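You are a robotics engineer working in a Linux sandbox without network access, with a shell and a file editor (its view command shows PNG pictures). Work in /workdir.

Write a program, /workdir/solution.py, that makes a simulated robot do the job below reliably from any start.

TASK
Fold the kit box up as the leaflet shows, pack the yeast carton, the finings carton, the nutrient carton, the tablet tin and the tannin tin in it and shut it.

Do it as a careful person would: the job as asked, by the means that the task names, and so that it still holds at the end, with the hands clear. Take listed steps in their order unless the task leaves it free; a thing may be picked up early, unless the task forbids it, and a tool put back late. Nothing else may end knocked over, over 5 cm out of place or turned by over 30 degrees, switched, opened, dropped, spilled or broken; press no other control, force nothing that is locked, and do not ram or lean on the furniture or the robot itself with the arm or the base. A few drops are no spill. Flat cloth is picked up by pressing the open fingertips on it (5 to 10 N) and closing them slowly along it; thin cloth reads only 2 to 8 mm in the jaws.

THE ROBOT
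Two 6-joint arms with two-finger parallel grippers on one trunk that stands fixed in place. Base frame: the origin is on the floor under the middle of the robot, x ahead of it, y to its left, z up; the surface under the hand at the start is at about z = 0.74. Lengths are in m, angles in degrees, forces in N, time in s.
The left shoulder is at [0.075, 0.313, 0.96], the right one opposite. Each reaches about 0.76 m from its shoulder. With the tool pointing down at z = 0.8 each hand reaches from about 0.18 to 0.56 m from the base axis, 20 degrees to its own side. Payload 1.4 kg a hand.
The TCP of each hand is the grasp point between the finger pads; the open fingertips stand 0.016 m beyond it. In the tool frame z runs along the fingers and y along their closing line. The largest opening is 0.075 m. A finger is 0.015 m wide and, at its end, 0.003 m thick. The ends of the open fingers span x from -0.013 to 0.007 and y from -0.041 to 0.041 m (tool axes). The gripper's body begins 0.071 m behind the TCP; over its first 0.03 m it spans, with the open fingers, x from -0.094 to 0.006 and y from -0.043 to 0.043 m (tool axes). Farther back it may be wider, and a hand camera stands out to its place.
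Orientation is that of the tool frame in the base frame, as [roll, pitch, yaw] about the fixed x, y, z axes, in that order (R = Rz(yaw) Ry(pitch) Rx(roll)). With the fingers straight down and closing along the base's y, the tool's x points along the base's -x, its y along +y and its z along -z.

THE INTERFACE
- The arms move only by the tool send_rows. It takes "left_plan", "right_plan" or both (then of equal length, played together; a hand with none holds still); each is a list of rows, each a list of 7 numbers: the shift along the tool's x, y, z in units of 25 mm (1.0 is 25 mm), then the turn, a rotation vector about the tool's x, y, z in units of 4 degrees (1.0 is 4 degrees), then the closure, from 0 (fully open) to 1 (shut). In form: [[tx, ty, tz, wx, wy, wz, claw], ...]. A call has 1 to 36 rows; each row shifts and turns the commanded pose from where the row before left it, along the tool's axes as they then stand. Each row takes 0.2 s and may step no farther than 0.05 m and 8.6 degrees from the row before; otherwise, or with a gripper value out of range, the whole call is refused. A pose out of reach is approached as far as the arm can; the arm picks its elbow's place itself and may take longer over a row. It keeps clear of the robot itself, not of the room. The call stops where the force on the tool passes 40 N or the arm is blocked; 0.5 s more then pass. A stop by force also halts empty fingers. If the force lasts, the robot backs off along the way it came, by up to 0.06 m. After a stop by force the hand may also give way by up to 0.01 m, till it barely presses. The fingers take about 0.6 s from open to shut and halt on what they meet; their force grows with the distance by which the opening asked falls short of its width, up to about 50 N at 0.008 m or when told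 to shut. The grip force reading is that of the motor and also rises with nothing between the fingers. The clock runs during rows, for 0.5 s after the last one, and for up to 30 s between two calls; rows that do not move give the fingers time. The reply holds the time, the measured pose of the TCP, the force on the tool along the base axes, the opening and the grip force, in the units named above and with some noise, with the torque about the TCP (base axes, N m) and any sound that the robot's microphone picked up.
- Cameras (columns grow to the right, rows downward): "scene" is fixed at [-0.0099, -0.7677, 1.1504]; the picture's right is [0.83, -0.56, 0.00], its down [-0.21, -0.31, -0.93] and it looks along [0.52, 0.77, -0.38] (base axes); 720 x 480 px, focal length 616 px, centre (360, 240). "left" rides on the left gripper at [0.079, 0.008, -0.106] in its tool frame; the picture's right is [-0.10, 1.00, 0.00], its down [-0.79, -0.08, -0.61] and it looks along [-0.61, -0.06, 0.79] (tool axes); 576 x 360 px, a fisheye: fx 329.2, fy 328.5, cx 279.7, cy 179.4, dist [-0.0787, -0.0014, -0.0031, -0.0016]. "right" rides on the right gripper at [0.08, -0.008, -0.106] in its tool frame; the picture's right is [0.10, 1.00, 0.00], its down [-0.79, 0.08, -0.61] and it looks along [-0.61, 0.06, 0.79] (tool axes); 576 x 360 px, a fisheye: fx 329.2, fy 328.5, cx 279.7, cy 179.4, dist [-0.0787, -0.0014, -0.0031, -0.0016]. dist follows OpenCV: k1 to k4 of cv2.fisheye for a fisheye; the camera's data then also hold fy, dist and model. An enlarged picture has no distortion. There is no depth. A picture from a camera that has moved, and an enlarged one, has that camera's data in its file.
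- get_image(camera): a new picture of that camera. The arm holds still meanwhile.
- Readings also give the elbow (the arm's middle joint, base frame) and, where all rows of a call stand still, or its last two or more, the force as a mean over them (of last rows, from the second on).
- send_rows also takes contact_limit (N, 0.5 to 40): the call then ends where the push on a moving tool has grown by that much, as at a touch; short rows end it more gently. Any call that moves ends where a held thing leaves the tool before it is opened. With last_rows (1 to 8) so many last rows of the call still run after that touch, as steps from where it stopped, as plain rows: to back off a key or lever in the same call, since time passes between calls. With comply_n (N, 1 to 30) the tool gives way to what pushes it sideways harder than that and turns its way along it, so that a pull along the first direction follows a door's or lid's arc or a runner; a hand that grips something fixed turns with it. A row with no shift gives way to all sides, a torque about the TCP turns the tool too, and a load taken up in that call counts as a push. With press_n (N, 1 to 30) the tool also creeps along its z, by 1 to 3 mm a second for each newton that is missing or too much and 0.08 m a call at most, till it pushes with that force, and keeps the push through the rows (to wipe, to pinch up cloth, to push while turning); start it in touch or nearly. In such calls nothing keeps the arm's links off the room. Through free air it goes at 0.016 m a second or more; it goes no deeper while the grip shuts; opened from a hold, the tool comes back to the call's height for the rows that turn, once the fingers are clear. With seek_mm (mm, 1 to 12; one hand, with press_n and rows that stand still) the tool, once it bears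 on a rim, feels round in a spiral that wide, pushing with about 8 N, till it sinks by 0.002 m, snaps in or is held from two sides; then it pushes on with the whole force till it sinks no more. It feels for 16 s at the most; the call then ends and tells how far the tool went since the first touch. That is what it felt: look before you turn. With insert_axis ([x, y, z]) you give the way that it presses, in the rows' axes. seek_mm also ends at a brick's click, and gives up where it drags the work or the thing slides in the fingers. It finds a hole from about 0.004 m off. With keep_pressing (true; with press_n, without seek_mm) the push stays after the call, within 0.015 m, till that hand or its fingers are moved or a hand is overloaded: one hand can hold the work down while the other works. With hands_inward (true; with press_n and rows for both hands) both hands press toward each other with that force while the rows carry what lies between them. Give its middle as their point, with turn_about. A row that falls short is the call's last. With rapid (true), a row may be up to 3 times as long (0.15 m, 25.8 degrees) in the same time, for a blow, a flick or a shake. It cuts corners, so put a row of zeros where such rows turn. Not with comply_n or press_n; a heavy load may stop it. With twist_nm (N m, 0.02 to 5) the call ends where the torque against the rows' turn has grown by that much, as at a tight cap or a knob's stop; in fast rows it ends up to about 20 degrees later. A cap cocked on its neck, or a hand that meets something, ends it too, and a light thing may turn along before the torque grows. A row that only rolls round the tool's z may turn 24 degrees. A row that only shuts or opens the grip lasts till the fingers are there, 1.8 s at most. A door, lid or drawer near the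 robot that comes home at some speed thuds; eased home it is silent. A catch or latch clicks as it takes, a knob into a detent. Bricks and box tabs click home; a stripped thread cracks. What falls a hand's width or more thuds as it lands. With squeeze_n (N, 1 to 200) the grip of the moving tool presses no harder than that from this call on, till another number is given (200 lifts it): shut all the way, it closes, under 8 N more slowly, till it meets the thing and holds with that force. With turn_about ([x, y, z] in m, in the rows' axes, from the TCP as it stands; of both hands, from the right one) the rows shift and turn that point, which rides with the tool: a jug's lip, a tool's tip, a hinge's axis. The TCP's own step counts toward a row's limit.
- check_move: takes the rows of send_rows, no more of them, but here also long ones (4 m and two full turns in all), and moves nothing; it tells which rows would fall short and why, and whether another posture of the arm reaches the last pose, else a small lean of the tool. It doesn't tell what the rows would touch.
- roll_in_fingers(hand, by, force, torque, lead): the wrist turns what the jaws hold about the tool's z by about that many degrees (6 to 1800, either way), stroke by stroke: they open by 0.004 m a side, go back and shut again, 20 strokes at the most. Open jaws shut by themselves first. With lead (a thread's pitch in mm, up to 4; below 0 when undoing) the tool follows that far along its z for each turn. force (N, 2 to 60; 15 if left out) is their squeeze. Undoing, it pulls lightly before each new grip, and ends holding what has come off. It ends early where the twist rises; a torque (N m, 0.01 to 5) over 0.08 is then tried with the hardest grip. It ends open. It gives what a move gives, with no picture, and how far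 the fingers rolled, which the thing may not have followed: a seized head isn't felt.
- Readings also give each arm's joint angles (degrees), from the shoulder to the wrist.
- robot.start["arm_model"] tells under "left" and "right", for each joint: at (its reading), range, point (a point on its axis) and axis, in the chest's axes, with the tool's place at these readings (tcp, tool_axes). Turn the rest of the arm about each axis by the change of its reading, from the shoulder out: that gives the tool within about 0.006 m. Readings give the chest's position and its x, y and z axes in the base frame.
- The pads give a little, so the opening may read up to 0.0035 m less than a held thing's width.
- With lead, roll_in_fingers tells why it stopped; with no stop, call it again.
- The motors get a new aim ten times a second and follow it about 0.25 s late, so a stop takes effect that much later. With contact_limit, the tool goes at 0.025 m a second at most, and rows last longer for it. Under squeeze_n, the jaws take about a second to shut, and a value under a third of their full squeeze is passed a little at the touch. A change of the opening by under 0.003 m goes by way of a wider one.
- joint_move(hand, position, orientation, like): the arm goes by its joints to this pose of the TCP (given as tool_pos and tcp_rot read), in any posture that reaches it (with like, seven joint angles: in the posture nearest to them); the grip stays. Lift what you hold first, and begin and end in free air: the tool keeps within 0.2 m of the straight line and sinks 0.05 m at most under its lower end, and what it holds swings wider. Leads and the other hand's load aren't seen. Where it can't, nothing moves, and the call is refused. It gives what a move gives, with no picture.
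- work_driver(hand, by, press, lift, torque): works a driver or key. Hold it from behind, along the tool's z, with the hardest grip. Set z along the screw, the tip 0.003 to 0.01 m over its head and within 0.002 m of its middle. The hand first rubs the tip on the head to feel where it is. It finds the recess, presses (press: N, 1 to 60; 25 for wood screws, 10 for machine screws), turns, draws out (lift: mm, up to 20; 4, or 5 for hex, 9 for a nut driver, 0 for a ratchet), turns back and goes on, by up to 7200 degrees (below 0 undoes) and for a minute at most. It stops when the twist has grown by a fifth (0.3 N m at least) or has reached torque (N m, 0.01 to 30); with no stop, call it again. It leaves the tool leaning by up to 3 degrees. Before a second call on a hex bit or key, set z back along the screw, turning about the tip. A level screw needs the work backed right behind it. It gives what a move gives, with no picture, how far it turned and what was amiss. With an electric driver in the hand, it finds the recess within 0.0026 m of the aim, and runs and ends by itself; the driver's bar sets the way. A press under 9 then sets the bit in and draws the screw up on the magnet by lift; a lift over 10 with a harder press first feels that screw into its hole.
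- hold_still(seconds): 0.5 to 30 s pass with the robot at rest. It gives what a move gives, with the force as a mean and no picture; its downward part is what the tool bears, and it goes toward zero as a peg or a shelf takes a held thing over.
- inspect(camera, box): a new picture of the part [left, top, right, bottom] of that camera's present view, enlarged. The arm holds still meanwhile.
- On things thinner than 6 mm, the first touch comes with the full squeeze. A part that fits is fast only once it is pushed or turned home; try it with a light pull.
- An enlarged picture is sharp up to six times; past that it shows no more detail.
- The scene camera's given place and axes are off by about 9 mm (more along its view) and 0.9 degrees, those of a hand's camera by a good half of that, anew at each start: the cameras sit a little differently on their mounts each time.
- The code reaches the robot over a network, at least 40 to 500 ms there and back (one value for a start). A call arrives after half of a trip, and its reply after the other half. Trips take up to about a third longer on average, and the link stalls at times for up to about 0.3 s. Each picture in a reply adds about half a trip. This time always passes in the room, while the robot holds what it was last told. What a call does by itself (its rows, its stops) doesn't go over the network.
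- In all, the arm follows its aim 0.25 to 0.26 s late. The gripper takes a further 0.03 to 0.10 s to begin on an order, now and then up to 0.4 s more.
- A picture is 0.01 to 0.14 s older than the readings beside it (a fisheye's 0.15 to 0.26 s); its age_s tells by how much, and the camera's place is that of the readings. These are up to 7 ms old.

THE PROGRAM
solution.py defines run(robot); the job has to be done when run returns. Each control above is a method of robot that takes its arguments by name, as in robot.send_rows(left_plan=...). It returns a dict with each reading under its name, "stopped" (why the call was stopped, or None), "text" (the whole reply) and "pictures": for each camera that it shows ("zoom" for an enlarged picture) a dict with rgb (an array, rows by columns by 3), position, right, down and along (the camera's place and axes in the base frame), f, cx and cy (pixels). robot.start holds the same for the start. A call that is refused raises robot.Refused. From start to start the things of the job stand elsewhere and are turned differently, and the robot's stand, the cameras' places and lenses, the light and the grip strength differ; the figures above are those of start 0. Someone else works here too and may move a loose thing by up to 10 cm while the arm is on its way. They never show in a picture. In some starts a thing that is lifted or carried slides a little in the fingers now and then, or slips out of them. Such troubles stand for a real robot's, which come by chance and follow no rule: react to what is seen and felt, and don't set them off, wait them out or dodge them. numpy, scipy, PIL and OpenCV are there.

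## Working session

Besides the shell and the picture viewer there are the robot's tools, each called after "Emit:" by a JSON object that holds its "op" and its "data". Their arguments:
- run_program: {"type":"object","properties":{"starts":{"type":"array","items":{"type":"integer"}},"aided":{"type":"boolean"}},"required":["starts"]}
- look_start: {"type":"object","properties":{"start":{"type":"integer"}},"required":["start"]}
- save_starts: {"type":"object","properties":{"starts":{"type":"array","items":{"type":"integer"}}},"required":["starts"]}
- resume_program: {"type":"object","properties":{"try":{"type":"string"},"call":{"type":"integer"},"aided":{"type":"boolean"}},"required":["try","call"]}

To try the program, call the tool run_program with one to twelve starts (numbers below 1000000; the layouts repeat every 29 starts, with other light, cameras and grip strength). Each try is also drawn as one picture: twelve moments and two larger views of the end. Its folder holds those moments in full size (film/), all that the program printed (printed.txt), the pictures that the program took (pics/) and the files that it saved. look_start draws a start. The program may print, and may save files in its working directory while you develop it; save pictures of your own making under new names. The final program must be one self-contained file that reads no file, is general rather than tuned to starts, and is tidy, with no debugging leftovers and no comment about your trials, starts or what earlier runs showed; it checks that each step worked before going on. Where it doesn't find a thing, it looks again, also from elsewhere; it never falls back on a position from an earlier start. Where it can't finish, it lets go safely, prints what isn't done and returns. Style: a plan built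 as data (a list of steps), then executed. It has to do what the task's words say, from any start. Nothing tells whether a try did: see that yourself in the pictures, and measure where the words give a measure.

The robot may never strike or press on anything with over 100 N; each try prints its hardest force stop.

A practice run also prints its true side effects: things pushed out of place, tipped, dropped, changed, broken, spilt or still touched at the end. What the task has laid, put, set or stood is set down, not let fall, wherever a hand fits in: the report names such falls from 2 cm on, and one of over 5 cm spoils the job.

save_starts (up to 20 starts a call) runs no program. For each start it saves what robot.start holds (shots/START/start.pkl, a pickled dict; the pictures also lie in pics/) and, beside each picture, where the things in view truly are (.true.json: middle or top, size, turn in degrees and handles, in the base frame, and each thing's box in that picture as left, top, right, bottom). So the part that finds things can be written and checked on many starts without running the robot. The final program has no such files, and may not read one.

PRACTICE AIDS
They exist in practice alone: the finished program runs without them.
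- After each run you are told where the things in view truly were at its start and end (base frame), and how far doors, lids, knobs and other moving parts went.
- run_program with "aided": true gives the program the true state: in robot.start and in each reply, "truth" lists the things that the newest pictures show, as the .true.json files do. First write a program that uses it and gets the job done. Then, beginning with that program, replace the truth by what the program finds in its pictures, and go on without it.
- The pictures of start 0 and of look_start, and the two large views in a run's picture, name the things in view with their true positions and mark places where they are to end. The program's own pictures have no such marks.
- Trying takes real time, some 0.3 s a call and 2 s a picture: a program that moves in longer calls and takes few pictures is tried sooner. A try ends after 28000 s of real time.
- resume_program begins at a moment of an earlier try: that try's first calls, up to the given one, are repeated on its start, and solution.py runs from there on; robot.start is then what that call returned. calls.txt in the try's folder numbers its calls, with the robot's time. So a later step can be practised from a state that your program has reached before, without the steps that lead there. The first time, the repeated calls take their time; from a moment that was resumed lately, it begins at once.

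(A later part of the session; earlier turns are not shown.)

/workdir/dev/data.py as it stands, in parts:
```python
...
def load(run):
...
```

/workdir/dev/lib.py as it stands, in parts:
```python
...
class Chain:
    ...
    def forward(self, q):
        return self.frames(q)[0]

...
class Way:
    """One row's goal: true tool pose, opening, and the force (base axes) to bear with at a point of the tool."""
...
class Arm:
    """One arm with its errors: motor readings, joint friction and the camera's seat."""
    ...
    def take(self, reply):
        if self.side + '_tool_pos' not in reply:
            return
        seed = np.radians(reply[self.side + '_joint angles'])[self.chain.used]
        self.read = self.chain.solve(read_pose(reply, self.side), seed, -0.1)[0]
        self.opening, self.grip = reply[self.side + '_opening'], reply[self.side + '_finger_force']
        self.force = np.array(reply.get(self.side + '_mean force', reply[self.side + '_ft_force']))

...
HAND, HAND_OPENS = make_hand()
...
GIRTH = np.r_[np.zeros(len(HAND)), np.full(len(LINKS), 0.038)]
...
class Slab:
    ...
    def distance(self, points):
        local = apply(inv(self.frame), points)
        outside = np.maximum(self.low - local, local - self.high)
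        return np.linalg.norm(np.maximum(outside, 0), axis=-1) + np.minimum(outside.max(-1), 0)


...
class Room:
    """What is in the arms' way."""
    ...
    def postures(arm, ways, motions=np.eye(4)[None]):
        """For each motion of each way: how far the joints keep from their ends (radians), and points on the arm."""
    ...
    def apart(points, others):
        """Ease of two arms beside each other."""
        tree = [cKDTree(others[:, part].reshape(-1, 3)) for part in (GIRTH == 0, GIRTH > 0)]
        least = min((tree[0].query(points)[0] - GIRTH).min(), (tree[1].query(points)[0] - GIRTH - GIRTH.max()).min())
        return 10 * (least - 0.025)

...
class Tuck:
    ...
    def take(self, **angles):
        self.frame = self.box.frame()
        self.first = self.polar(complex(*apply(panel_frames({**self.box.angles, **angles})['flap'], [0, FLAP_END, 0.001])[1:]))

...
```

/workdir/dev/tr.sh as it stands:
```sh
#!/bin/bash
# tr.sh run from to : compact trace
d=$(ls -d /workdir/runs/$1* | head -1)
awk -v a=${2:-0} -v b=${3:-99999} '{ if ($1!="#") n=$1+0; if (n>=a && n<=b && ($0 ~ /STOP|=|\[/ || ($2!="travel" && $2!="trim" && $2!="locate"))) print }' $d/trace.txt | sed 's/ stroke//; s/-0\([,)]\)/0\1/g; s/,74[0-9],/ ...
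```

View /workdir/runs/072_start0/film.png

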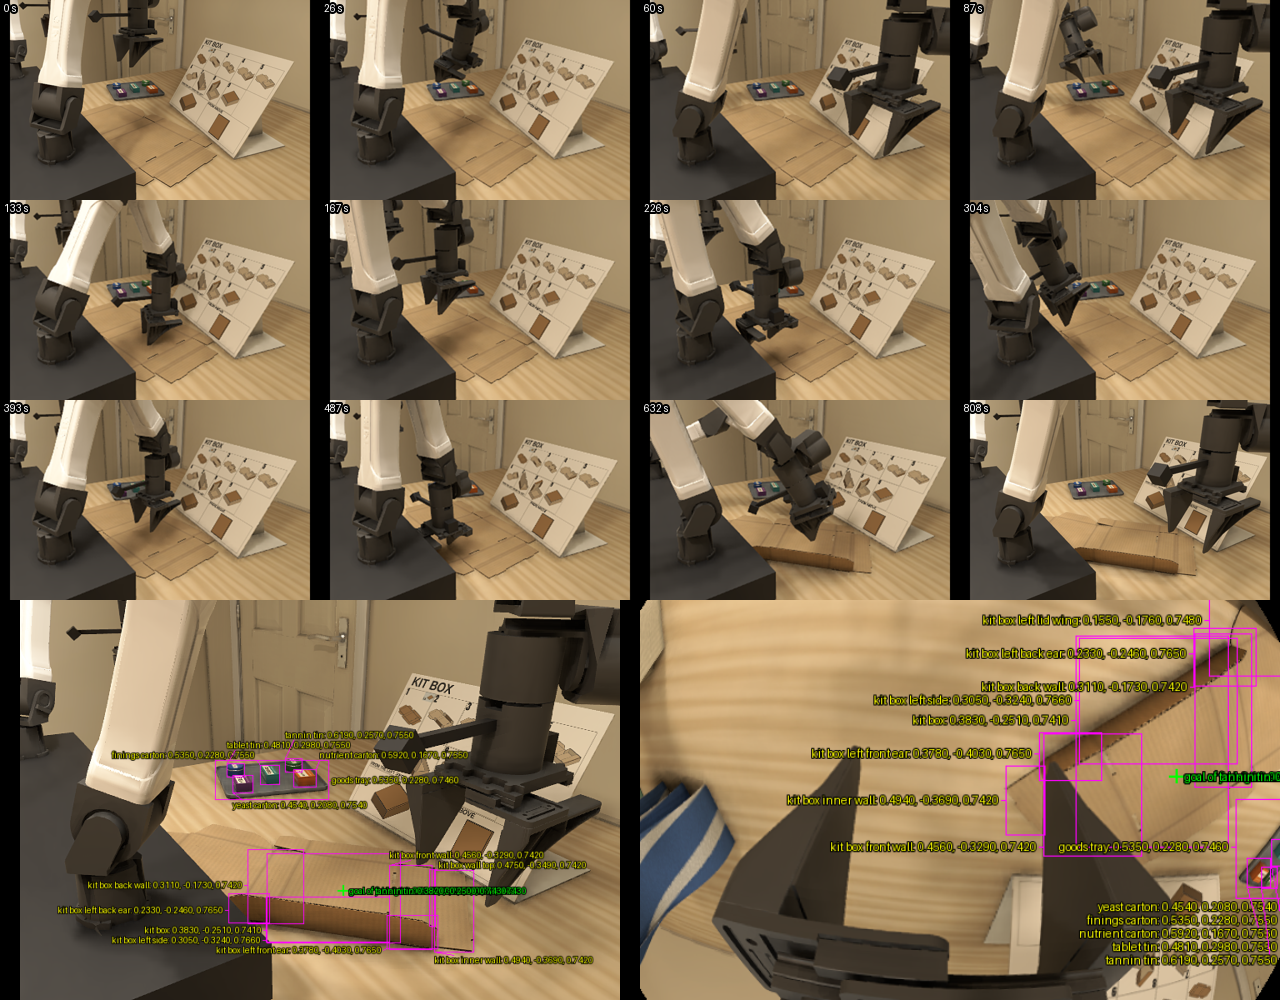

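```bash
cd /workdir/dev; cat > t11.py <<'E'
from lib import *
import pickle,glob
np.set_printoptions(precision=0,suppress=True,linewidth=200)
room=Room()
for d in sorted(glob.glob('/workdir/runs/072*')):
    items=pickle.load(open(d+'/log.pkl','rb')); S=items[0][2]; arms={s:Arm(s,S) for s in ('left','right')}; last=-9
    print(S['chest position'],arms['right'].chain.points[0]*1000)
    for k,it in enumerate(items):
        l=[l for l in it[2].get('text','').split('\n') if 'out of reach' in l]
        if l and k-last>1:
            s='left' if l[0].startswith('left') else 'right'; a=arms[s]; a.take(it[2]); b=arms['left' if s=='right' else 'right']; b.take(it[2])
            P=room.postures(a,[Way(a.chain.forward(a.read),a.opening)])[1][0]; Q=room.postures(b,[Way(b.chain.forward(b.read),b.opening)])[1]
            dist=room.board.distance(P)-GIRTH; j=dist[GIRTH==0].argmin()
            print(d[-2:],k,'other' if 'other' in l[0] else 'body','board',round(dist[j]*1000),HAND[j]*1000,P[j]*1000,'links',dist[GIRTH>0][-4:]*1000,'foot',round(np.linalg.norm(P[GIRTH==0][:,:2]-a.chain.points[0,:2],axis=1).min()*1000),'apart',round(room.apart(P[None],Q),2))
        if l: last=k
E
python3 t11.py; mv ../runs/072_start6 ../runs/072a_start6; ./tr.sh 072a 256 431 140 | grep -v -e ' view' | awk 'NR>6' | grep -v "^[0-9]* R(.*g[0-9]*$" | tail -95
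```

```text
[-0.0001, -0.0001, 0.96] [  60. -300.  919.]
t0 70 body board 11 [  7. -23. -65.] [ 166. -232.  828.] links [135. 103.  73.  48.] foot 116 apart 4.52
t0 72 body board 11 [  7. -23. -65.] [ 166. -232.  829.] links [135. 103.  73.  48.] foot 116 apart 4.52
t0 74 body board 11 [  7. -23. -65.] [ 166. -232.  829.] links [135. 103.  73.  48.] foot 116 apart 4.51
t0 76 body board 17 [  7. -23. -65.] [ 172. -231.  829.] links [135. 103.  72.  47.] foot 122 apart 4.51
t0 79 body board 4 [  7. -23. -65.] [ 159. -235.  830.] links [134. 104.  73.  47.] foot 108 apart 4.54
t0 100 body board 14 [  7. -23. -65.] [ 168. -226.  819.] links [128.  95.  65.  43.] foot 118 apart 4.51
t0 102 body board 14 [  7. -23. -65.] [ 168. -226.  819.] links [128.  95.  66.  43.] foot 118 apart 4.51
t0 104 body board 23 [  7. -23. -65.] [ 177. -227.  819.] links [128.  95.  66.  43.] foot 127 apart 4.53
t0 128 body board 15 [  7. -23. -65.] [ 169. -200.  820.] links [129.  96.  67.  44.] foot 122 apart 4.28
t0 130 body board 15 [  7. -23. -65.] [ 169. -200.  820.] links [129.  96.  67.  44.] foot 122 apart 4.28
t0 132 body board 26 [   6.  -43. -101.] [ 181. -199.  856.] links [129.  97.  68.  46.] foot 134 apart 4.28
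t0 134 body board 25 [   6.  -43. -101.] [ 180. -200.  856.] links [129.  96.  67.  45.] foot 133 apart 4.29
t0 142 body board 24 [  7.  16. -30.] [ 177. -150.  892.] links [209. 192. 158. 124.] foot 64 apart 4.41
t0 159 body board 16 [  7. -23. -65.] [ 170. -224.  820.] links [130.  98.  69.  47.] foot 121 apart 4.49
t0 161 body board 15 [  7. -23. -65.] [ 170. -224.  821.] links [130.  99.  70.  47.] foot 120 apart 4.48
t0 171 body board 31 [  7.  16. -30.] [ 184. -152.  892.] links [209. 193. 159. 126.] foot 65 apart 4.46
t0 189 body board 20 [  7. -23. -65.] [ 174. -192.  819.] links [130.  98.  69.  48.] foot 127 apart 4.22
t0 191 body board 19 [  7. -23. -65.] [ 174. -192.  820.] links [130.  99.  70.  48.] foot 127 apart 4.22
t0 217 body board 24 [  7. -23. -65.] [ 179. -184.  819.] links [130.  99.  72.  51.] foot 130 apart 4.17
t0 219 body board 24 [  7. -23. -65.] [ 178. -184.  819.] links [131. 100.  72.  51.] foot 130 apart 4.17
t0 236 body board 30 [  7. -23. -65.] [ 184. -183.  819.] links [132. 102.  75.  54.] foot 134 apart 4.18
[-0.0, -0.0, 0.96] [  60. -300.  919.]
t6 70 body board 13 [  7.  23. -65.] [ 168. -220.  847.] links [151. 122.  91.  63.] foot 121 apart 4.36
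t6 72 body board 11 [  7.  23. -65.] [ 166. -220.  845.] links [149. 120.  89.  61.] foot 121 apart 4.37
t6 74 body board 12 [  7.  23. -65.] [ 167. -220.  844.] links [149. 119.  88.  61.] foot 121 apart 4.37
[-0.0001, 0.0001, 0.9599] [  60. -300.  919.]
t7 134 other board 106 [  98.  -20. -125.] [261.  -0. 885.] links [178. 173. 154. 140.] foot 362 apart 0.29
t7 138 other board 53 [  98.  -20. -125.] [208. -51. 825.] links [110.  91.  69.  52.] foot 381 apart 0.51
t7 141 other board 52 [  98.  -20. -125.] [207. -52. 830.] links [117.  99.  77.  60.] foot 382 apart 0.51
t7 143 other board 61 [  98.  -20. -125.] [216. -51. 834.] links [124. 109.  88.  73.] foot 384 apart 0.54
t7 201 body board -3 [  98.  -20. -125.] [ 152. -291.  868.] links [101.  76.  65.  65.] foot 93 apart 1.42
t7 203 body board -3 [  98.  -20. -125.] [ 152. -291.  867.] links [101.  76.  65.  65.] foot 93 apart 1.43
t7 205 body board -3 [  98.  -20. -125.] [ 152. -291.  868.] links [101.  76.  65.  65.] foot 93 apart 1.47
t7 207 body board -3 [  98.  -20. -125.] [ 152. -291.  868.] links [101.  76.  65.  65.] foot 93 apart 1.5
t7 211 body board 10 [  98.  -20. -125.] [ 165. -284.  868.] links [105.  85.  77.  77.] foot 106 apart 1.98
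t7 213 body board 10 [  98.  -20. -125.] [ 165. -284.  866.] links [104.  84.  76.  77.] foot 106 apart 1.85
t7 215 body board 8 [  98.  -20. -125.] [ 163. -287.  862.] links [103.  83.  74.  75.] foot 103 apart 1.89
343 slide R(-109,0,23) m(4,-2,-3) z(17,-31) F(-3,1,2) o2.6 g17 box=325,-231,-170,0
345 leave_wal R(-111,2,22) m(0,1,-1) z(17,-30) F(1,0,1) o29.5 g0
346 leave_wal R(-124,27,63) m(2,1,-1) z(17,-30) F(3,-1,0) o29.5 g0
# front 0.10 0.00 -1
353 hold_down R(1,7,2) m(1,2,-3) z(10,-28) F(0,1,20) o0.1 g0
355 roll_fron L(3,-128,48) m(3,-3,-3) z(1,45) F(1,-2,1) o66.2 g0
356 roll_fron L(1,-112,31) m(1,0,0) z(0,45) F(0,-1,1) o66.2 g0
357 roll_fron L(-2,-85,51) m(-2,-1,0) z(0,45) F(-1,-3,-4) o66.6 g2 front=46 fe-=68 side-=69
#    goal 48 est 46.58 r 37.26 push -0.14
358 roll_fron L(-2,-75,64) m(-2,5,6) z(0,51) F(0,-3,-1) o66.7 g2 front=67 fe+=82 fe-=80 side+=74
#    goal 62 est 71.28 r 39.31 push 0.79
359 roll_fron L(-2,-73,68) m(-2,2,4) z(0,56) F(0,-4,1) o66.5 g2 front=73 fe+=84 fe-=82
#    goal 74 est 78.12 r 40.00 push 1.20
360 roll_fron L(-1,-72,63) m(-1,-3,-3) z(0,57) F(1,-6,1) o66.5 g1 inner=66
#    goal 85 est 78.00 r 34.67 push 0.50
361 move L(-1,-77,55) m(-1,-2,-2) z(0,58) F(0,-2,1) o42.7 g1 front=75
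#    goal 85 est 81.48 r 35.99 push 0.15
362 move L(0,-71,53) m(0,1,0) z(0,49) F(0,-3,-2) o41.4 g0 inner=64 front=83 fe+=87 fe-=94
#    goal 85 est 86.61 r 36.41 push 0.31
363 move L(1,-66,55) m(1,5,5) z(0,40) F(0,-4,3) o39.1 g0 top=9 front=89 fe+=96 fe-=104
#    goal 85 est 93.07 r 41.11 push 1.11
364 move L(1,-66,55) m(1,5,5) z(0,39) F(0,-4,3) o39.1 g1
#    goal 85 est 93.00 r 41.03 push 1.91
365 move L(1,-63,55) m(1,7,8) z(0,30) F(1,-5,8) o37.1 g1 front=94 fe+=104 fe-=112 side+=75 side-=72
#    goal 85 est 95.61 r 44.50 push 2.98
366 move L(1,-63,54) m(1,7,8) z(0,29) F(1,-2,7) o37.6 g2 inner=66
#    goal 85 est 95.18 r 43.79 push 3.99
367 move L(0,-65,56) m(0,3,13) z(0,18) F(2,-3,13) o37.6 g1 top=12 fe-=114 side-=73
#    goal 85 est 90.39 r 49.24 push 4.53
368 move L(-1,-65,56) m(-1,3,12) z(0,18) F(1,-1,12) o37.6 g2 inner=68 fe+=105
#    goal 85 est 90.09 r 48.51 push 5.00
369 move L(-1,-65,59) m(-1,2,18) z(-1,7) F(2,-1,16) o37.8 g1 inner=70 fe-=115 side+=77 side-=75
#    goal 85 est 88.89 r 54.83 push 5.00
370 move L(0,-65,58) m(0,1,34) z(-1,6) F(3,-4,22) o37.3 g1 top=14 fe+=107 fe-=117 side-=76
#    goal 85 est 89.82 r 54.20 push 5.00
371 move L(0,-66,55) m(0,0,32) z(-1,5) F(3,-4,25) o37.3 g1 inner=72
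#    goal 85 est 88.58 r 51.87 push 5.00
372 move L(0,-67,54) m(0,-1,31) z(-1,5) F(2,-2,24) o37.6 g1 inner=74 side+=79 side-=78
#    goal 85 est 87.25 r 51.32 push 5.00
373 squeeze L(-1,-62,56) m(-1,6,3) z(-1,3) F(1,-2,10) o31.0 g2 inner=76
374 squeeze L(-1,-69,56) m(-1,2,0) z(-1,3) F(-1,4,9) o27.1 g5 inner=81 front=89 fe+=89 fe-=112
375 squeeze L(-1,-74,56) m(-1,-1,1) z(-1,2) F(-1,4,9) o22.2 g1 inner=84 front=86 fe-=103
376 squeeze L(0,-76,56) m(0,-2,0) z(-1,2) F(0,2,8) o18.7 g3 fe-=99 side-=80
377 squeeze L(0,-80,56) m(0,-3,0) z(0,2) F(1,3,8) o15.3 g6 inner=88 front=82 fe-=88 side+=80
378 lock_fron L(-1,-83,61) m(-1,-5,5) z(0,-1) F(1,-5,1) o14.2 g0 inner=81 front=75 fe+=86 fe-=86
379 lock_fron L(-2,-70,54) m(-2,8,44) z(-1,2) F(3,-4,14) o26.1 g0 inner=86 top=16 front=91 fe+=93 fe-=106 side-=84
380 squeeze L(-4,-74,69) m(-5,5,15) z(-2,1) F(0,-2,-1) o0.3 g41 inner=76 top=11 front=65 fe+=84 fe-=83 side-=78
381 lock_fron L(-3,-80,72) m(-3,-1,3) z(-1,0) F(0,-1,-1) o0.3 g40 inner=73 front=59 fe+=82 fe-=81
382 squeeze L(-3,-81,73) m(-3,-3,1) z(-1,-1) F(0,-1,-1) o0.3 g40 inner=72
383 lock_fron L(-3,-81,74) m(-3,-2,1) z(-1,0) F(0,-1,-1) o0.3 g40
384 squeeze L(-3,-81,75) m(-3,-3,1) z(-1,-1) F(0,-1,-1) o0.3 g41 front=58
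385 lock_fron L(-3,-81,76) m(-3,-2,1) z(-1,0) F(0,-1,-1) o0.3 g41 inner=70
386 squeeze L(-3,-81,77) m(-3,-2,1) z(-1,0) F(0,-1,-1) o0.3 g41
387 let_up R(-5,22,68) m(0,-1,-1) z(10,-28) F(-1,-1,-1) o0.1 g0 fe-=80
# ridge [0.15] 0.05 0.00
388 press_rid R(-55,-50,92) m(3,0,-1) z(1,-55) F(1,-1,1) o0.1 g0 front=56
389 press_rid R(-59,-88,68) m(-1,0,0) z(-1,-55) F(0,2,1) o0.1 g0 box=328,-230,-169,0 inner=72 front=50 fe+=79 fe-=77
390 press_rid R(-58,-89,54) m(0,-1,1) z(-1,-55) F(0,0,3) o0.1 g0
391 press_rid R(-54,-91,49) m(4,-4,-4) z(0,-55) F(0,0,8) o0.1 g0 inner=68 front=30 fe+=75 fe-=75 side-=84
392 press_rid R(-48,-95,42) m(10,-7,-11) z(1,-55) F(1,0,10) o0.1 g0 box=328,-230,-169,2 front=2 fe-=72 side-=92
393 press_rid R(-48,-96,42) m(10,-8,-11) z(1,-55) F(0,2,17) o0.1 g0
394 press_rid R(-58,-93,70) m(0,-6,2) z(0,-56) F(0,0,0) o0.1 g0 box=328,-230,-169,0 front=17 fe-=67 side-=78
395 squeeze L(-1,-82,81) m(-2,-4,0) z(-1,-1) F(0,-1,-1) o0.3 g41
396 lock_fron L(-2,-82,82) m(-3,-4,1) z(-1,-1) F(0,2,-1) o2.1 g0
397 squeeze L(-1,-81,82) m(-2,-4,1) z(-1,-1) F(0,1,-1) o0.0 g42
398 lock_fron L(-2,-81,83) m(-3,-3,0) z(-1,0) F(0,1,-1) o0.0 g42
399 squeeze L(-2,-81,83) m(-3,-3,0) z(-1,0) F(0,2,-1) o0.0 g41
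400 lock_fron L(-2,-79,87) m(-3,-1,4) z(-1,0) F(0,-1,-1) o2.2 g0
401 squeeze L(-2,-79,88) m(-3,-1,1) z(-1,0) F(0,1,-1) o0.0 g42
402 let_up R(-57,-59,131) m(1,1,-2) z(0,-56) F(0,-1,-2) o0.1 g0
# ridge [0.15] 0.10 0.00
403 press_rid R(-55,-52,91) m(-1,1,0) z(-1,-55) F(-1,1,2) o0.1 g0
404 press_rid R(-52,-94,65) m(3,0,-1) z(-1,-55) F(0,0,1) o0.1 g0
406 press_rid R(-58,-92,47) m(-4,1,-5) z(-2,-54) F(0,0,1) o0.1 g0
407 press_rid R(-54,-88,29) m(0,6,-22) z(-1,-51) F(0,0,1) o0.1 g0
408 press_rid R(-56,-95,65) m(-2,-2,-1) z(-1,-55) F(0,1,-1) o0.1 g0
409 squeeze L(-1,-79,91) m(-2,-1,1) z(-1,0) F(0,0,-1) o0.0 g42
410 lock_fron L(-1,-79,92) m(-2,-1,0) z(-1,0) F(0,0,-1) o0.0 g42
411 squeeze L(-1,-79,92) m(-2,-1,1) z(-1,0) F(0,0,-1) o0.0 g41
412 lock_fron L(-2,-77,99) m(-3,1,6) z(-1,0) F(0,-1,-1) o2.0 g0
413 squeeze L(-2,-78,105) m(-3,0,7) z(-1,0) F(0,-2,-1) o0.1 g42
414 lock_fron L(-2,-74,114) m(-3,4,9) z(-2,1) F(1,-3,0) o0.1 g42
415 squeeze L(-2,-77,117) m(-3,0,3) z(-1,0) F(1,-5,-1) o0.1 g42
416 let_up R(-56,-65,128) m(0,-2,-2) z(0,-55) F(1,-1,-2) o0.1 g0
# ridge [0.15] 0.12 0.00
417 press_rid R(-48,-44,95) m(-2,0,0) z(-1,-55) F(0,0,0) o0.1 g0
418 press_rid R(-46,-84,70) m(0,0,1) z(-1,-55) F(-1,0,2) o0.1 g0
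419 press_rid R(-46,-83,49) m(1,1,-5) z(-1,-55) F(0,1,1) o0.1 g0
420 press_rid R(-44,-78,30) m(2,6,-24) z(-1,-51) F(0,1,1) o0.1 g0
421 press_rid R(-47,-86,68) m(-1,-3,-1) z(-1,-55) F(0,-1,-1) o0.1 g0
422 squeeze L(-2,-79,117) m(-3,-1,0) z(-1,-1) F(1,-4,-1) o0.1 g41
423 lock_fron L(-1,-78,117) m(-2,0,0) z(-1,0) F(1,-3,0) o29.8 g0
424 let_up R(-46,-56,129) m(0,-1,-2) z(-1,-55) F(-1,0,-1) o0.1 g0
425 lock_fron L(-2,-79,83) m(-2,-1,1) z(-1,0) F(-1,4,0) o29.8 g0
# {box: (328, -230, 742, -169.0, 0), inner: 67.3, top: 10.8, front: 17.0, front ear+: 74.9, front ear-: 66.9, side+: 79.8, side-: 78.3, back
```

```bash
cd /workdir/dev; ./tr.sh 072a 256 337 140 | grep -v -e ' view' | grep -e '=' -e '^#' -e STOP | cut -c1-130; echo; ./tr.sh 072a 57 196 140 | grep -e STOP -e '^#' -e 'side.=' | cut -c1-125
```

```text
# {box: (370, -207, 741, -177.0, 0), front ear+: 74.9, front ear-: 66.8, side+: 75.9, side-: 74.3, back ear+: 70.5, back ear-: 77.
# STEP 8 crease the front walls top top 66
# top (right, 0.018, 1) 49 [0.14]
264 R(21,-148,22) m(0,3,-4) z(1,-48) F(-2,-1,11) o48.3 g0 box=370,-208,-178,0 inner=6
266 R(15,-173,53) m(-3,-6,1) z(0,0) F(2,2,1) o71.9 g0 box=370,-214,-177,0
# top (right, 0.018, 1) 49 [0.14]
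278 squeeze R(20,-157,1) m(-1,-4,-1) z(-1,2) F(0,-5,14) o51.7 g15 box=370,-211,-178,0
279 R(19,-151,22) m(-1,4,-4) z(0,-48) F(-1,-1,11) o47.8 g0 box=370,-219,-178,0 inner=11 top=3
281 R(22,-167,52) m(1,-1,1) z(0,0) F(2,1,0) o71.3 g0 box=370,-221,-178,0 top=5
# top (right, 0.018, 1) 49 [0.14]
293 squeeze R(17,-155,2) m(-2,-3,0) z(-1,2) F(-1,-4,15) o50.0 g9 box=370,-218,-178,0
294 R(16,-147,21) m(-2,3,-4) z(0,-48) F(-1,-2,10) o46.9 g0 box=370,-223,-178,0 inner=43 top=27
295 R(15,-156,13) m(-3,-3,0) z(0,-22) F(2,0,6) o47.3 g2 inner=25 top=13
296 R(19,-167,51) m(1,-1,0) z(0,0) F(3,1,0) o71.2 g0 box=370,-227,-178,0 inner=19 top=8
# top (right, 0.018, 1) 49 [0.14]
308 squeeze R(20,-155,3) m(-1,-4,0) z(0,2) F(0,-3,7) o39.2 g6 box=370,-225,-179,0 inner=23
309 squeeze R(21,-157,10) m(-1,-5,5) z(0,-2) F(-1,-2,9) o28.9 g10 box=371,-227,-179,0 inner=32 top=12
310 squeeze R(20,-154,17) m(-2,-8,13) z(0,-3) F(1,-2,13) o19.4 g18 inner=42 top=14
311 squeeze R(20,-143,22) m(-1,-3,17) z(0,-2) F(0,-1,16) o8.3 g10 inner=62 top=16
312 squeeze R(20,-136,20) m(-1,-1,16) z(0,-1) F(-1,0,14) o2.5 g31 inner=75
313 R(20,-125,13) m(0,8,5) z(1,-49) F(1,6,16) o2.5 g31 box=370,-225,-179,0 inner=131 top=10 fe-=72
314 R(19,-138,19) m(-2,-16,15) z(0,2) F(1,0,14) o2.3 g31 box=370,-221,-179,0 inner=86 top=4 front=-2 fe-=67
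315 R(18,-143,53) m(-3,-1,1) z(0,0) F(-2,-2,0) o26.3 g0 inner=67 top=8 front=-0
# {box: (370, -221, 742, -179.0, 0), inner: 67.3, top: 8.0, front: -0.3, front ear+: 74.2, front ear-: 66.8, side+: 75.8, side-: 7
# STEP 9 lift the front wall front 15
# front (right, 0.018, 1) 49 [0.14]
325 R(17,-113,1) m(-1,0,0) z(0,2) F(0,1,15) o69.8 g0 box=370,-222,-179,0
327 squeeze R(16,-107,1) m(-1,0,-1) z(-1,2) F(-2,-4,16) o60.6 g17 inner=77 top=13
330 R(17,-100,26) m(-2,3,-2) z(0,-49) F(-1,-2,12) o47.2 g10 box=369,-230,-180,0 inner=79 top=18 front=50 fe-=72 side-=71
331 R(16,-109,18) m(-3,-3,4) z(0,-28) F(0,-1,5) o46.1 g7 top=15 front=30 fe-=67
332 R(21,-119,50) m(2,0,-1) z(0,0) F(2,2,-1) o71.5 g0 box=369,-232,-180,0 inner=68 top=11 front=22
# {box: (369, -232, 742, -180.0, 0), inner: 67.6, top: 10.8, front: 22.3, front ear+: 74.9, front ear-: 66.8, side+: 75.0, side-: 
# STEP 10 roll the front wall over and lock its tabs
# arrange [-0.16] [0.13] [-40.   0.   0.] 10.00

# STEP 0 raise the near side wall side+ 60
# arrange [-0.4] [0.15] [80.  0.  0.] 0.00
# side+ (right, -0.025, 1) 49 [-0.03]
# arrange [0.02] [0.13] [20.  0.  0.] 10.00
# side+ (right, -0.025, 1) 49 [0.09]
100 squeeze R(127,-25,3) m(3,2,1) z(-3,0) F(1,0,5) o62.8 g1 STOP row 1 (right hand): the force on the to
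101 R(122,-25,3) m(-1,2,1) z(-3,0) F(3,0,18) o52.4 g10 STOP row 4 (right hand): the force on the to
103 R(116,-22,21) m(-6,1,-3) z(48,0) F(4,1,9) o43.5 g9 box=371,-289,165,0 side+=51
104 R(125,-23,15) m(3,1,0) z(28,1) F(-2,-1,6) o42.8 g6 side+=30
105 R(135,-26,52) m(2,-3,0) z(1,0) F(-2,-1,-1) o67.7 g0 side+=23
# arrange [0.14] [0.14] [0. 0. 0.] 0.00
# side+ (right, -0.025, 1) 49 [0.14]
116 R(113,-26,20) m(-2,0,-2) z(49,0) F(4,1,9) o39.4 g7 side+=77
117 squeeze R(109,-24,25) m(1,0,7) z(51,0) F(3,0,11) o30.6 g9 box=369,-288,165,0 side+=86
118 squeeze R(87,-27,14) m(-7,-1,0) z(49,0) F(0,0,12) o18.6 g1 box=358,-287,165,0 side+=129 STOP row 6 (right hand): the held
119 squeeze L(257,-754,192) m(0,0,0) z(-1,-2) F(0,0,0) o75.0 g0 R(84,-27,10) m(-10,0,-4) z(49,0) F(1,0,6) o18.3 g0 side+=131
120 squeeze R(86,-25,11) m(-3,0,1) z(50,1) F(3,0,9) o5.5 g4 fe+=-4 side+=138 be+=-4
121 squeeze R(86,-26,11) m(0,0,4) z(50,1) F(4,-1,9) o2.4 g33 fe+=-8 side+=140 be+=-8
122 R(101,-23,19) m(14,3,16) z(-3,1) F(5,-3,32) o2.4 g33 fe+=-1 side+=87 be+=-1
123 R(103,-26,50) m(-2,-1,-1) z(-1,0) F(1,0,-1) o26.6 g0 side+=80
# {box: (358, -288, 741, 164.0, 0), front ear+: -1.0, side+: 80.0, back ear+: -1.1}
# STEP 1 break the far side walls crease side-
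# arrange [-0.28] [0.03] [ 0. 90.  0.] 20.00
# tip right 0.04 [0.05] [0.03]
148 take_wall R(95,-35,27) m(-11,0,4) z(-11,-30) F(0,0,10) o30.2 g1 box=357,-195,-176,0 side+=97
149 trim R(92,-36,27) m(-12,-1,3) z(-12,-30) F(0,1,11) o30.3 g1 side+=100 be+=0
151 squeeze R(108,-36,25) m(2,-1,2) z(-10,-30) F(2,-1,23) o5.0 g16 side+=72 be+=-4
152 tip_blank R(60,-36,162) m(2,-1,-2) z(30,-28) F(4,-2,-2) o2.4 g23 box=385,-194,814,-177,43 fe-=2 side+=82 side-=40 be+=-2
153 tip_blank R(93,-36,92) m(3,1,-4) z(9,-30) F(-2,1,-1) o2.4 g23 box=363,-196,775,-176,19 side-=19
154 let_up L(-117,-44,64) m(0,0,-3) z(-13,21) F(-3,3,-1) o0.0 g36 box=362,-196,777,-176,18 side-=17 back=2
155 tip_blank R(104,-36,28) m(17,-1,5) z(-5,-30) F(5,1,38) o2.4 g23 box=338,-197,-176,0 side+=85 STOP row 9 (right hand): the
156 leave_wal R(92,-36,29) m(4,-1,5) z(-8,-30) F(1,1,14) o30.8 g1 side+=93 back=0
157 leave_wal R(110,-19,72) m(-2,0,6) z(-9,-30) F(0,-1,-1) o30.1 g0 box=356,-205,-176,0 side+=80
# {box: (356, -205, 742, -176.0, 0), front: 0.3, front ear+: -1.0, front ear-: 1.1, side+: 80.0, side-: 17.1, back ear+: -0.8
# STEP 2 fold the far side wall up side- 76
# side- (right, 0.0, 1) 49 [0.15]
172 R(-114,-1,19) m(9,1,-2) z(-48,0) F(2,-1,18) o42.7 g16 box=348,-207,-176,0 side-=70
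173 squeeze R(-112,-1,25) m(-2,0,9) z(-52,0) F(1,0,15) o33.6 g15 side-=79
174 squeeze R(-109,0,28) m(-4,1,16) z(-54,1) F(6,0,20) o27.4 g28 side-=85
175 squeeze R(-108,-1,29) m(-6,1,19) z(-55,1) F(5,0,20) o25.9 g26 side-=88
176 R(-117,-1,29) m(-26,-1,23) z(-27,1) F(3,0,14) o17.5 g15 box=371,-204,-176,0 side-=71
177 R(-132,-1,48) m(-3,1,-1) z(-1,0) F(2,0,0) o49.6 g0 box=368,-204,-177,0 side-=48
# side- (right, -0.025, 1) 49 [0.09]
187 squeeze R(-104,-23,-1) m(10,1,0) z(6,0) F(-1,0,9) o22.8 g2 box=370,-203,-177,0 side-=67
188 R(-97,-25,12) m(2,-1,1) z(-48,0) F(-1,0,11) o22.2 g0 side-=117
189 squeeze R(-92,-24,7) m(0,0,-1) z(-50,0) F(-3,0,9) o10.0 g0 side-=132 fe-=0
190 squeeze R(-91,-24,6) m(-2,0,2) z(-51,-1) F(-4,0,9) o2.6 g32 fe-=-8 side-=140 be-=-8
191 R(-103,-23,9) m(-11,0,9) z(3,0) F(3,0,9) o2.3 g32 box=369,-201,-178,0 fe-=-1 side-=86 be-=-1
192 R(-105,-23,47) m(2,1,-1) z(0,0) F(-3,-1,0) o26.2 g0 side-=78
# {box: (369, -201, 741, -178.0, 0), front ear+: -0.9, front ear-: -1.0, side+: 79.4, side-: 77.9, back ear+: -0.8, back ear-
# STEP 3 fold the near side wall up side+ 76
# {box: (369, -201, 741, -178.0, 0), front ear+: -0.9, front ear-: -1.0, side+: 79.4, side-: 77.9, back ear+: -0.8, back ear-
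# STEP 4 turn an ear in front ear+ 62
# front ear+ left 0.11 (False, 1, (0, 55), np.float64(-20.0)) [ 0. 25.  5.]
```

```bash
cd /workdir/dev; mv ../runs/072a_start6 ../runs/072_start6
for r in 063 066 069; do echo $r; awk '/^# (wing|flap)/{print} / (stroke|squeeze|overfold)/ && /wing.=|flap=/{for(i=1;i<=NF;i++) if($i ~ /^(wing.|flap)=/) printf "%s:%s ",$1,$i} END{print ""}' ../runs/${r}_start12/trace.txt | cut -c1-420; done; grep -e '^# side' -e 'side-=' ../runs/072_start0/trace.txt | cut -c1-130 | head -30
```

```text
063
# wing+ right 42 [0.1] [ 97. 222.   0.] [-0. -1. -0.]
474:wing+=6 486:wing+=52 487:wing+=28 488:wing+=23 493:wing+=24 494:wing+=71 495:wing+=85 496:wing+=120 497:wing+=122 498:wing+=131 499:wing+=85 500:wing+=73 # wing+ right 42 [0.07] [ 97. 205.   0.] [-0. -1. -0.]
508:wing+=115 509:wing+=140 510:wing+=84 511:wing+=79 # wing- right 49 [0.15] [-97. 222.   0.] [0. 1. 0.]
523:wing-=3 # wing- right 49 [0.15] [-97. 222.   0.] [0. 1. 0.]
561:wing-=6 573:wing-=58 574:wing-=35 575:wing-=27 582:wing-=30 583:wing-=88 584:wing-=104 585:wing-=122 586:wing-=137 587:wing-=86 588:wing-=78 # flap right 49 [0.14] [ 30.  283.5   0. ] [1. 0. 0.]
602:flap=5 614:flap=58 615:flap=35 616:flap=28 621:flap=31 622:flap=88 623:flap=119 625:flap=137 626:flap=85 627:flap=76 # flap right 49 [0.14] [ 30.  283.5   0. ] [1. 0. 0.]
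634:flap=114 635:flap=144 636:flap=88 637:flap=81 
066
# wing+ right 42 [0.1] [ 97. 222.   0.] [-0. -1. -0.]
499:wing+=5 511:wing+=51 512:wing+=28 513:wing+=22 521:wing+=69 522:wing+=83 523:wing+=104 524:wing+=133 525:wing+=90 526:wing+=72 # wing+ right 42 [0.1] [ 97. 222.   0.] [-0. -1. -0.]
534:wing+=115 535:wing+=135 536:wing+=150 537:wing+=162 538:wing+=91 # wing- right 49 [0.15] [-97. 222.   0.] [0. 1. 0.]
550:wing-=7 559:wing-=9 560:wing-=60 561:wing-=38 562:wing-=30 569:wing-=33 570:wing-=90 571:wing-=126 572:wing-=138 573:wing-=141 574:wing-=87 575:wing-=80 # wing- right 42 [0.1] [-97. 222.   0.] [0. 1. 0.]
584:wing-=115 585:wing-=116 586:wing-=127 587:wing-=145 588:wing-=84 # flap right 49 [0.14] [ 30.  283.5   0. ] [1. 0. 0.]
600:flap=3 611:flap=55 612:flap=33 613:flap=26 620:flap=28 621:flap=85 624:flap=98 627:flap=112 629:flap=82 630:flap=62 
069
# wing- right 42 [0.1] [-97. 222.   0.] [0. 1. 0.]
639:wing-=121 640:wing-=138 641:wing-=150 642:wing-=135 643:wing-=88 648:wing-=118 649:wing-=133 650:wing-=137 651:wing-=155 652:wing-=90 
# side- (right, -0.025, 1) 49 [0.]
# side- (right, -0.025, 1) 49 [0.01]
106 stroke R(-126,-25,4) m(-0,-0,-1) z(0,-0) F(-2,-0,7) o42.0 g4 side-=3
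107 stroke R(-133,-24,53) m(-1,2,-0) z(0,0) F(0,-0,-1) o66.1 g0 box=358,-185,741,7,0 side-=0
# side- (right, 0.0, 1) 49 [0.03]
# side- (right, -0.025, 1) 49 [0.05]
# side- (right, 0.0, 1) 49 [0.08]
194 stroke R(-113,-3,18) m(2,-1,-7) z(-49,-2) F(-5,-0,8) o40.8 g0 box=369,-178,741,5,0 side-=3
# side- (right, 0.0, 1) 49 [0.1]
222 stroke R(-114,-3,21) m(7,-1,-5) z(-47,-1) F(-5,-0,8) o43.1 g11 box=380,-176,741,4,0 side-=54
223 stroke R(-123,-2,15) m(-3,-1,-0) z(-26,-1) F(1,0,5) o42.2 g6 side-=33
224 stroke R(-130,-0,53) m(-1,1,1) z(0,-0) F(2,-0,-0) o67.1 g0 side-=25
# side- (right, 0.0, 1) 49 [0.11]
239 stroke R(-111,-1,20) m(2,-2,-3) z(-48,-1) F(-2,-1,9) o38.9 g8 side-=78
240 squeeze R(-106,-1,24) m(1,-1,6) z(-50,-1) F(-2,-0,11) o28.2 g7 side-=88
241 squeeze R(-97,-1,27) m(3,-1,13) z(-50,-1) F(0,-1,14) o17.9 g8 box=373,-177,741,4,0 side-=102
242 squeeze R(-83,-2,11) m(6,-1,1) z(-49,-1) F(-1,-0,8) o7.1 g2 box=366,-176,741,4,0 be-=-2 side-=136 fe-=-2
243 squeeze R(-83,-2,12) m(3,-1,4) z(-49,-1) F(-3,-0,10) o2.5 g27 be-=-6 side-=139 fe-=-6
244 stroke R(-102,-0,18) m(-19,-1,14) z(1,1) F(-5,-7,39) o2.4 g28 box=365,-178,742,4,0 be-=-1 side-=89 fe-=-1
245 stroke R(-106,2,52) m(0,1,-1) z(-0,-0) F(-0,1,-2) o26.4 g0 side-=78
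271 tip_blank R(-77,-21,126) m(-32,19,-38) z(-35,-22) F(-18,1,-22) o2.8 g20 box=387,-225,811,43,22 back=-6 be+=15 side-=110 side+=
272 tip_blank R(-92,-33,91) m(-2,2,-5) z(-8,-29) F(1,-3,-6) o2.5 g18 box=383,-235,776,43,16 back=-4 be+=3 side-=82 side+=9
273 let_up L(126,17,74) m(1,-1,0) z(-3,-25) F(0,-4,-0) o0.0 g32 box=385,-234,785,43,13 side-=85 side+=0
274 tip_blank R(-107,-34,28) m(1,-6,5) z(11,-31) F(-2,3,11) o2.5 g18 box=384,-243,741,43,0 back=0 side-=77
292 tip_blank R(-78,-22,129) m(-27,16,-35) z(-34,-22) F(-15,1,-20) o2.7 g18 box=396,-226,816,44,21 back=-9 be+=15 side-=110 side+=
293 tip_blank R(-93,-32,90) m(-4,3,-6) z(-8,-29) F(1,-3,-4) o2.5 g19 box=387,-240,780,43,15 back=-7 be+=3 side-=84 side+=-0
294 let_up L(134,16,72) m(3,-3,-2) z(1,-25) F(0,-3,-0) o0.0 g32 box=389,-239,786,43,12 side-=85 side+=-7
295 tip_blank R(-106,-33,26) m(-4,-1,3) z(10,-31) F(-3,4,12) o2.5 g18 box=383,-248,744,43,1 back=1 side-=79
296 leave_wal R(-106,-33,27) m(-4,-1,4) z(10,-31) F(-0,1,1) o29.5 g0 side-=78
312 tip_blank R(-77,-22,132) m(-30,20,-32) z(-35,-22) F(-15,4,-18) o3.9 g20 box=391,-231,817,43,25 back=-3 be+=20 side-=111 side+=
```

```bash
cd /workdir/dev; python3 - <<'E'
import pickle
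items=pickle.load(open('/workdir/runs/072_start0/log.pkl','rb'))
print(items[70][2]['text'][:700]); print(items[70][2]['stopped'])
from lib import *
S=items[0][2]; room=Room()
for d in ('0','6','7'):
  items=pickle.load(open(f'/workdir/runs/072_start{d}/log.pkl','rb')); S=items[0][2]; arms={s:Arm(s,S) for s in ('left','right')}
  rows=[]
  for k,it in enumerate(items):
    if it[0]!='send_rows': continue
    bad=[l for l in it[2]['text'].split('\n') if 'out of reach' in l]
    C={s:room.postures(a,[Way(a.chain.forward(it[3]['arms'][s]['aim']),it[3]['arms'][s]['opening'])])[1] for s,a in arms.items()}
    P=C['right'][0]; dist=room.board.distance(P)-GIRTH; j=dist[GIRTH==0].argmin()
    rows.append((k,bool(bad),round(dist[j]*1000),tuple(np.round(HAND[j]*1000).astype(int).tolist()),round(dist[GIRTH>0][2:].min()*1000),round(room.apart(C['left'],C['right'])*100)))
  print(d,'bad',[r[0:1]+r[2:] for r in rows if r[1]][:16]); print('  ok near',[r[0:1]+r[2:] for r in sorted(rows,key=lambda r:r[2]) if not r[1]][:7]); print('  ok apart',[(r[0],r[5]) for r in sorted(rows,key=lambda r:r[5]) if not r[1]][:10])
E
```

```text
clock: 150.0
left_tool_pos: [0.2955, 0.5078, 0.9387]
left_tcp_rot: [178.9, 1.5, 175.0]
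left_ft_force: [1.3, 1.1, -0.4]
left_torque: [0.07, -0.03, -0.03]
left_opening: 0.0752
left_finger_force: 0.1
left_joint angles: [-36.2, 15.0, 0.0, 96.7, 66.4, 89.8, -41.2]
left_elbow: [0.1301, 0.351, 1.2145]
right_tool_pos: [0.2256, -0.2303, 0.7664]
right_tcp_rot: [177.1, 0.6, 99.2]
right_ft_force: [0.6, -0.5, 2.1]
right_torque: [-0.02, 0.06, -0.02]
right_opening: 0.0651
right_finger_force: 0.0
right_joint angles: [9.3, 2.9, 0.0, 160.1, 14.0, 90.6, 90.1]
right_elbow: [0.0929, -0.2952, 1.2237]
right hand out of reach, approached as far as the arm can: row 7 (row 7: the arm would meet the robot's body; shor
None
0 bad [(70, 10, (7, -23, -65), 39, 455), (72, 6, (6, -43, -101), 26, 464), (74, -1, (-44, -23, -65), 30, 465), (76, 9, (7, -23, -65), 42, 464), (79, 11, (7, -23, -65), 84, 431), (100, 11, (6, -43, -101), 28, 458), (102, 6, (6, -43, -101), 26, 462), (104, 17, (-18, -23, -65), 37, 467), (128, 11, (6, -43, -101), 29, 439), (130, 7, (6, -43, -101), 27, 444), (132, 17, (-18, -23, -65), 37, 443), (134, 124, (7, -12, -15), 201, 474), (142, 55, (98, -20, -90), 164, 503), (159, 13, (6, -43, -101), 29, 462), (161, 11, (6, -43, -101), 31, 466), (171, 54, (98, -20, -90), 164, 506)]
  ok near [(127, 10, (7, -23, -65), 44, 424), (99, 11, (7, -23, -65), 41, 448), (158, 12, (7, -23, -65), 45, 448), (188, 13, (7, -23, -65), 48, 418), (98, 14, (7, -23, -65), 41, 451), (125, 14, (7, -23, -65), 41, 427), (276, 14, (98, -20, -125), 95, 108)]
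  ok apart [(321, 39), (278, 41), (299, 44), (273, 49), (294, 52), (319, 52), (280, 63), (301, 65), (314, 68), (271, 87)]
6 bad [(70, 10, (7, 23, -65), 39, 437), (72, 11, (6, 43, -101), 31, 441), (74, -3, (7, 23, -65), 46, 437)]
  ok near [(150, 14, (6, -43, -101), 20, 69), (68, 15, (7, 20, -45), 111, 425), (69, 15, (7, 23, -65), 74, 436), (134, 16, (-94, 43, -101), 41, 415), (76, 17, (7, 23, -65), 59, 441), (151, 18, (6, -43, -101), 22, 65), (97, 21, (7, 23, -65), 59, 445)]
  ok apart [(219, 9), (408, 9), (418, 9), (409, 10), (410, 10), (411, 10), (413, 10), (414, 10), (220, 11), (394, 11)]
7 bad [(134, 248, (98, -20, -125), 192, 19), (138, 248, (98, -20, -125), 192, 15), (141, 248, (98, -20, -125), 192, 28), (143, 248, (98, -20, -125), 192, 14), (201, 2, (98, -20, -125), 68, 148), (203, 15, (98, 20, -125), 62, 152), (205, 15, (98, 20, -125), 62, 152), (207, 192, (6, -43, -71), 243, 136), (211, 13, (98, 20, -125), 62, 237), (213, 13, (98, 20, -125), 62, 237), (215, -9, (98, 20, -125), 43, 250)]
  ok near [(177, 30, (98, -20, -125), 89, 219), (178, 30, (98, -20, -125), 89, 219), (173, 32, (98, -20, -125), 90, 137), (179, 32, (98, -20, -125), 86, 226), (172, 33, (98, -20, -125), 91, 138), (180, 36, (98, -20, -90), 88, 217), (170, 39, (98, -20, -125), 95, 135)]
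  ok apart [(149, 19), (140, 33), (152, 33), (137, 38), (136, 40), (181, 53), (148, 54), (218, 68), (145, 70), (150, 74)]
```

```bash
cd /workdir/dev; python3 - <<'E'
import pickle
items=pickle.load(open('/workdir/runs/072_start0/log.pkl','rb'))
print(items[70][2]['text'][640:1200]); print(items[74][2]['text'][640:1200])
E
```

```text
can: row 7 (row 7: the arm would meet the robot's body; short by 0.006 m and 0.0 degrees)
right joints allow a turn about the tool's z of: [0.0, -170.0]
chest position: [-0.0001, -0.0001, 0.96]
chest axes: [[1.0, 0.0, 0.0], [0.0, 1.0, 0.0], [0.0, 0.0, 1.0]]
an: row 1 (row 1: the arm would meet the robot's body; short by 0.02 m and 4.0 degrees)
right joints allow a turn about the tool's z of: [0.0, -170.0]
chest position: [-0.0001, -0.0001, 0.96]
chest axes: [[1.0, 0.0, 0.0], [0.0, 1.0, 0.0], [0.0, 0.0, 1.0]]
```

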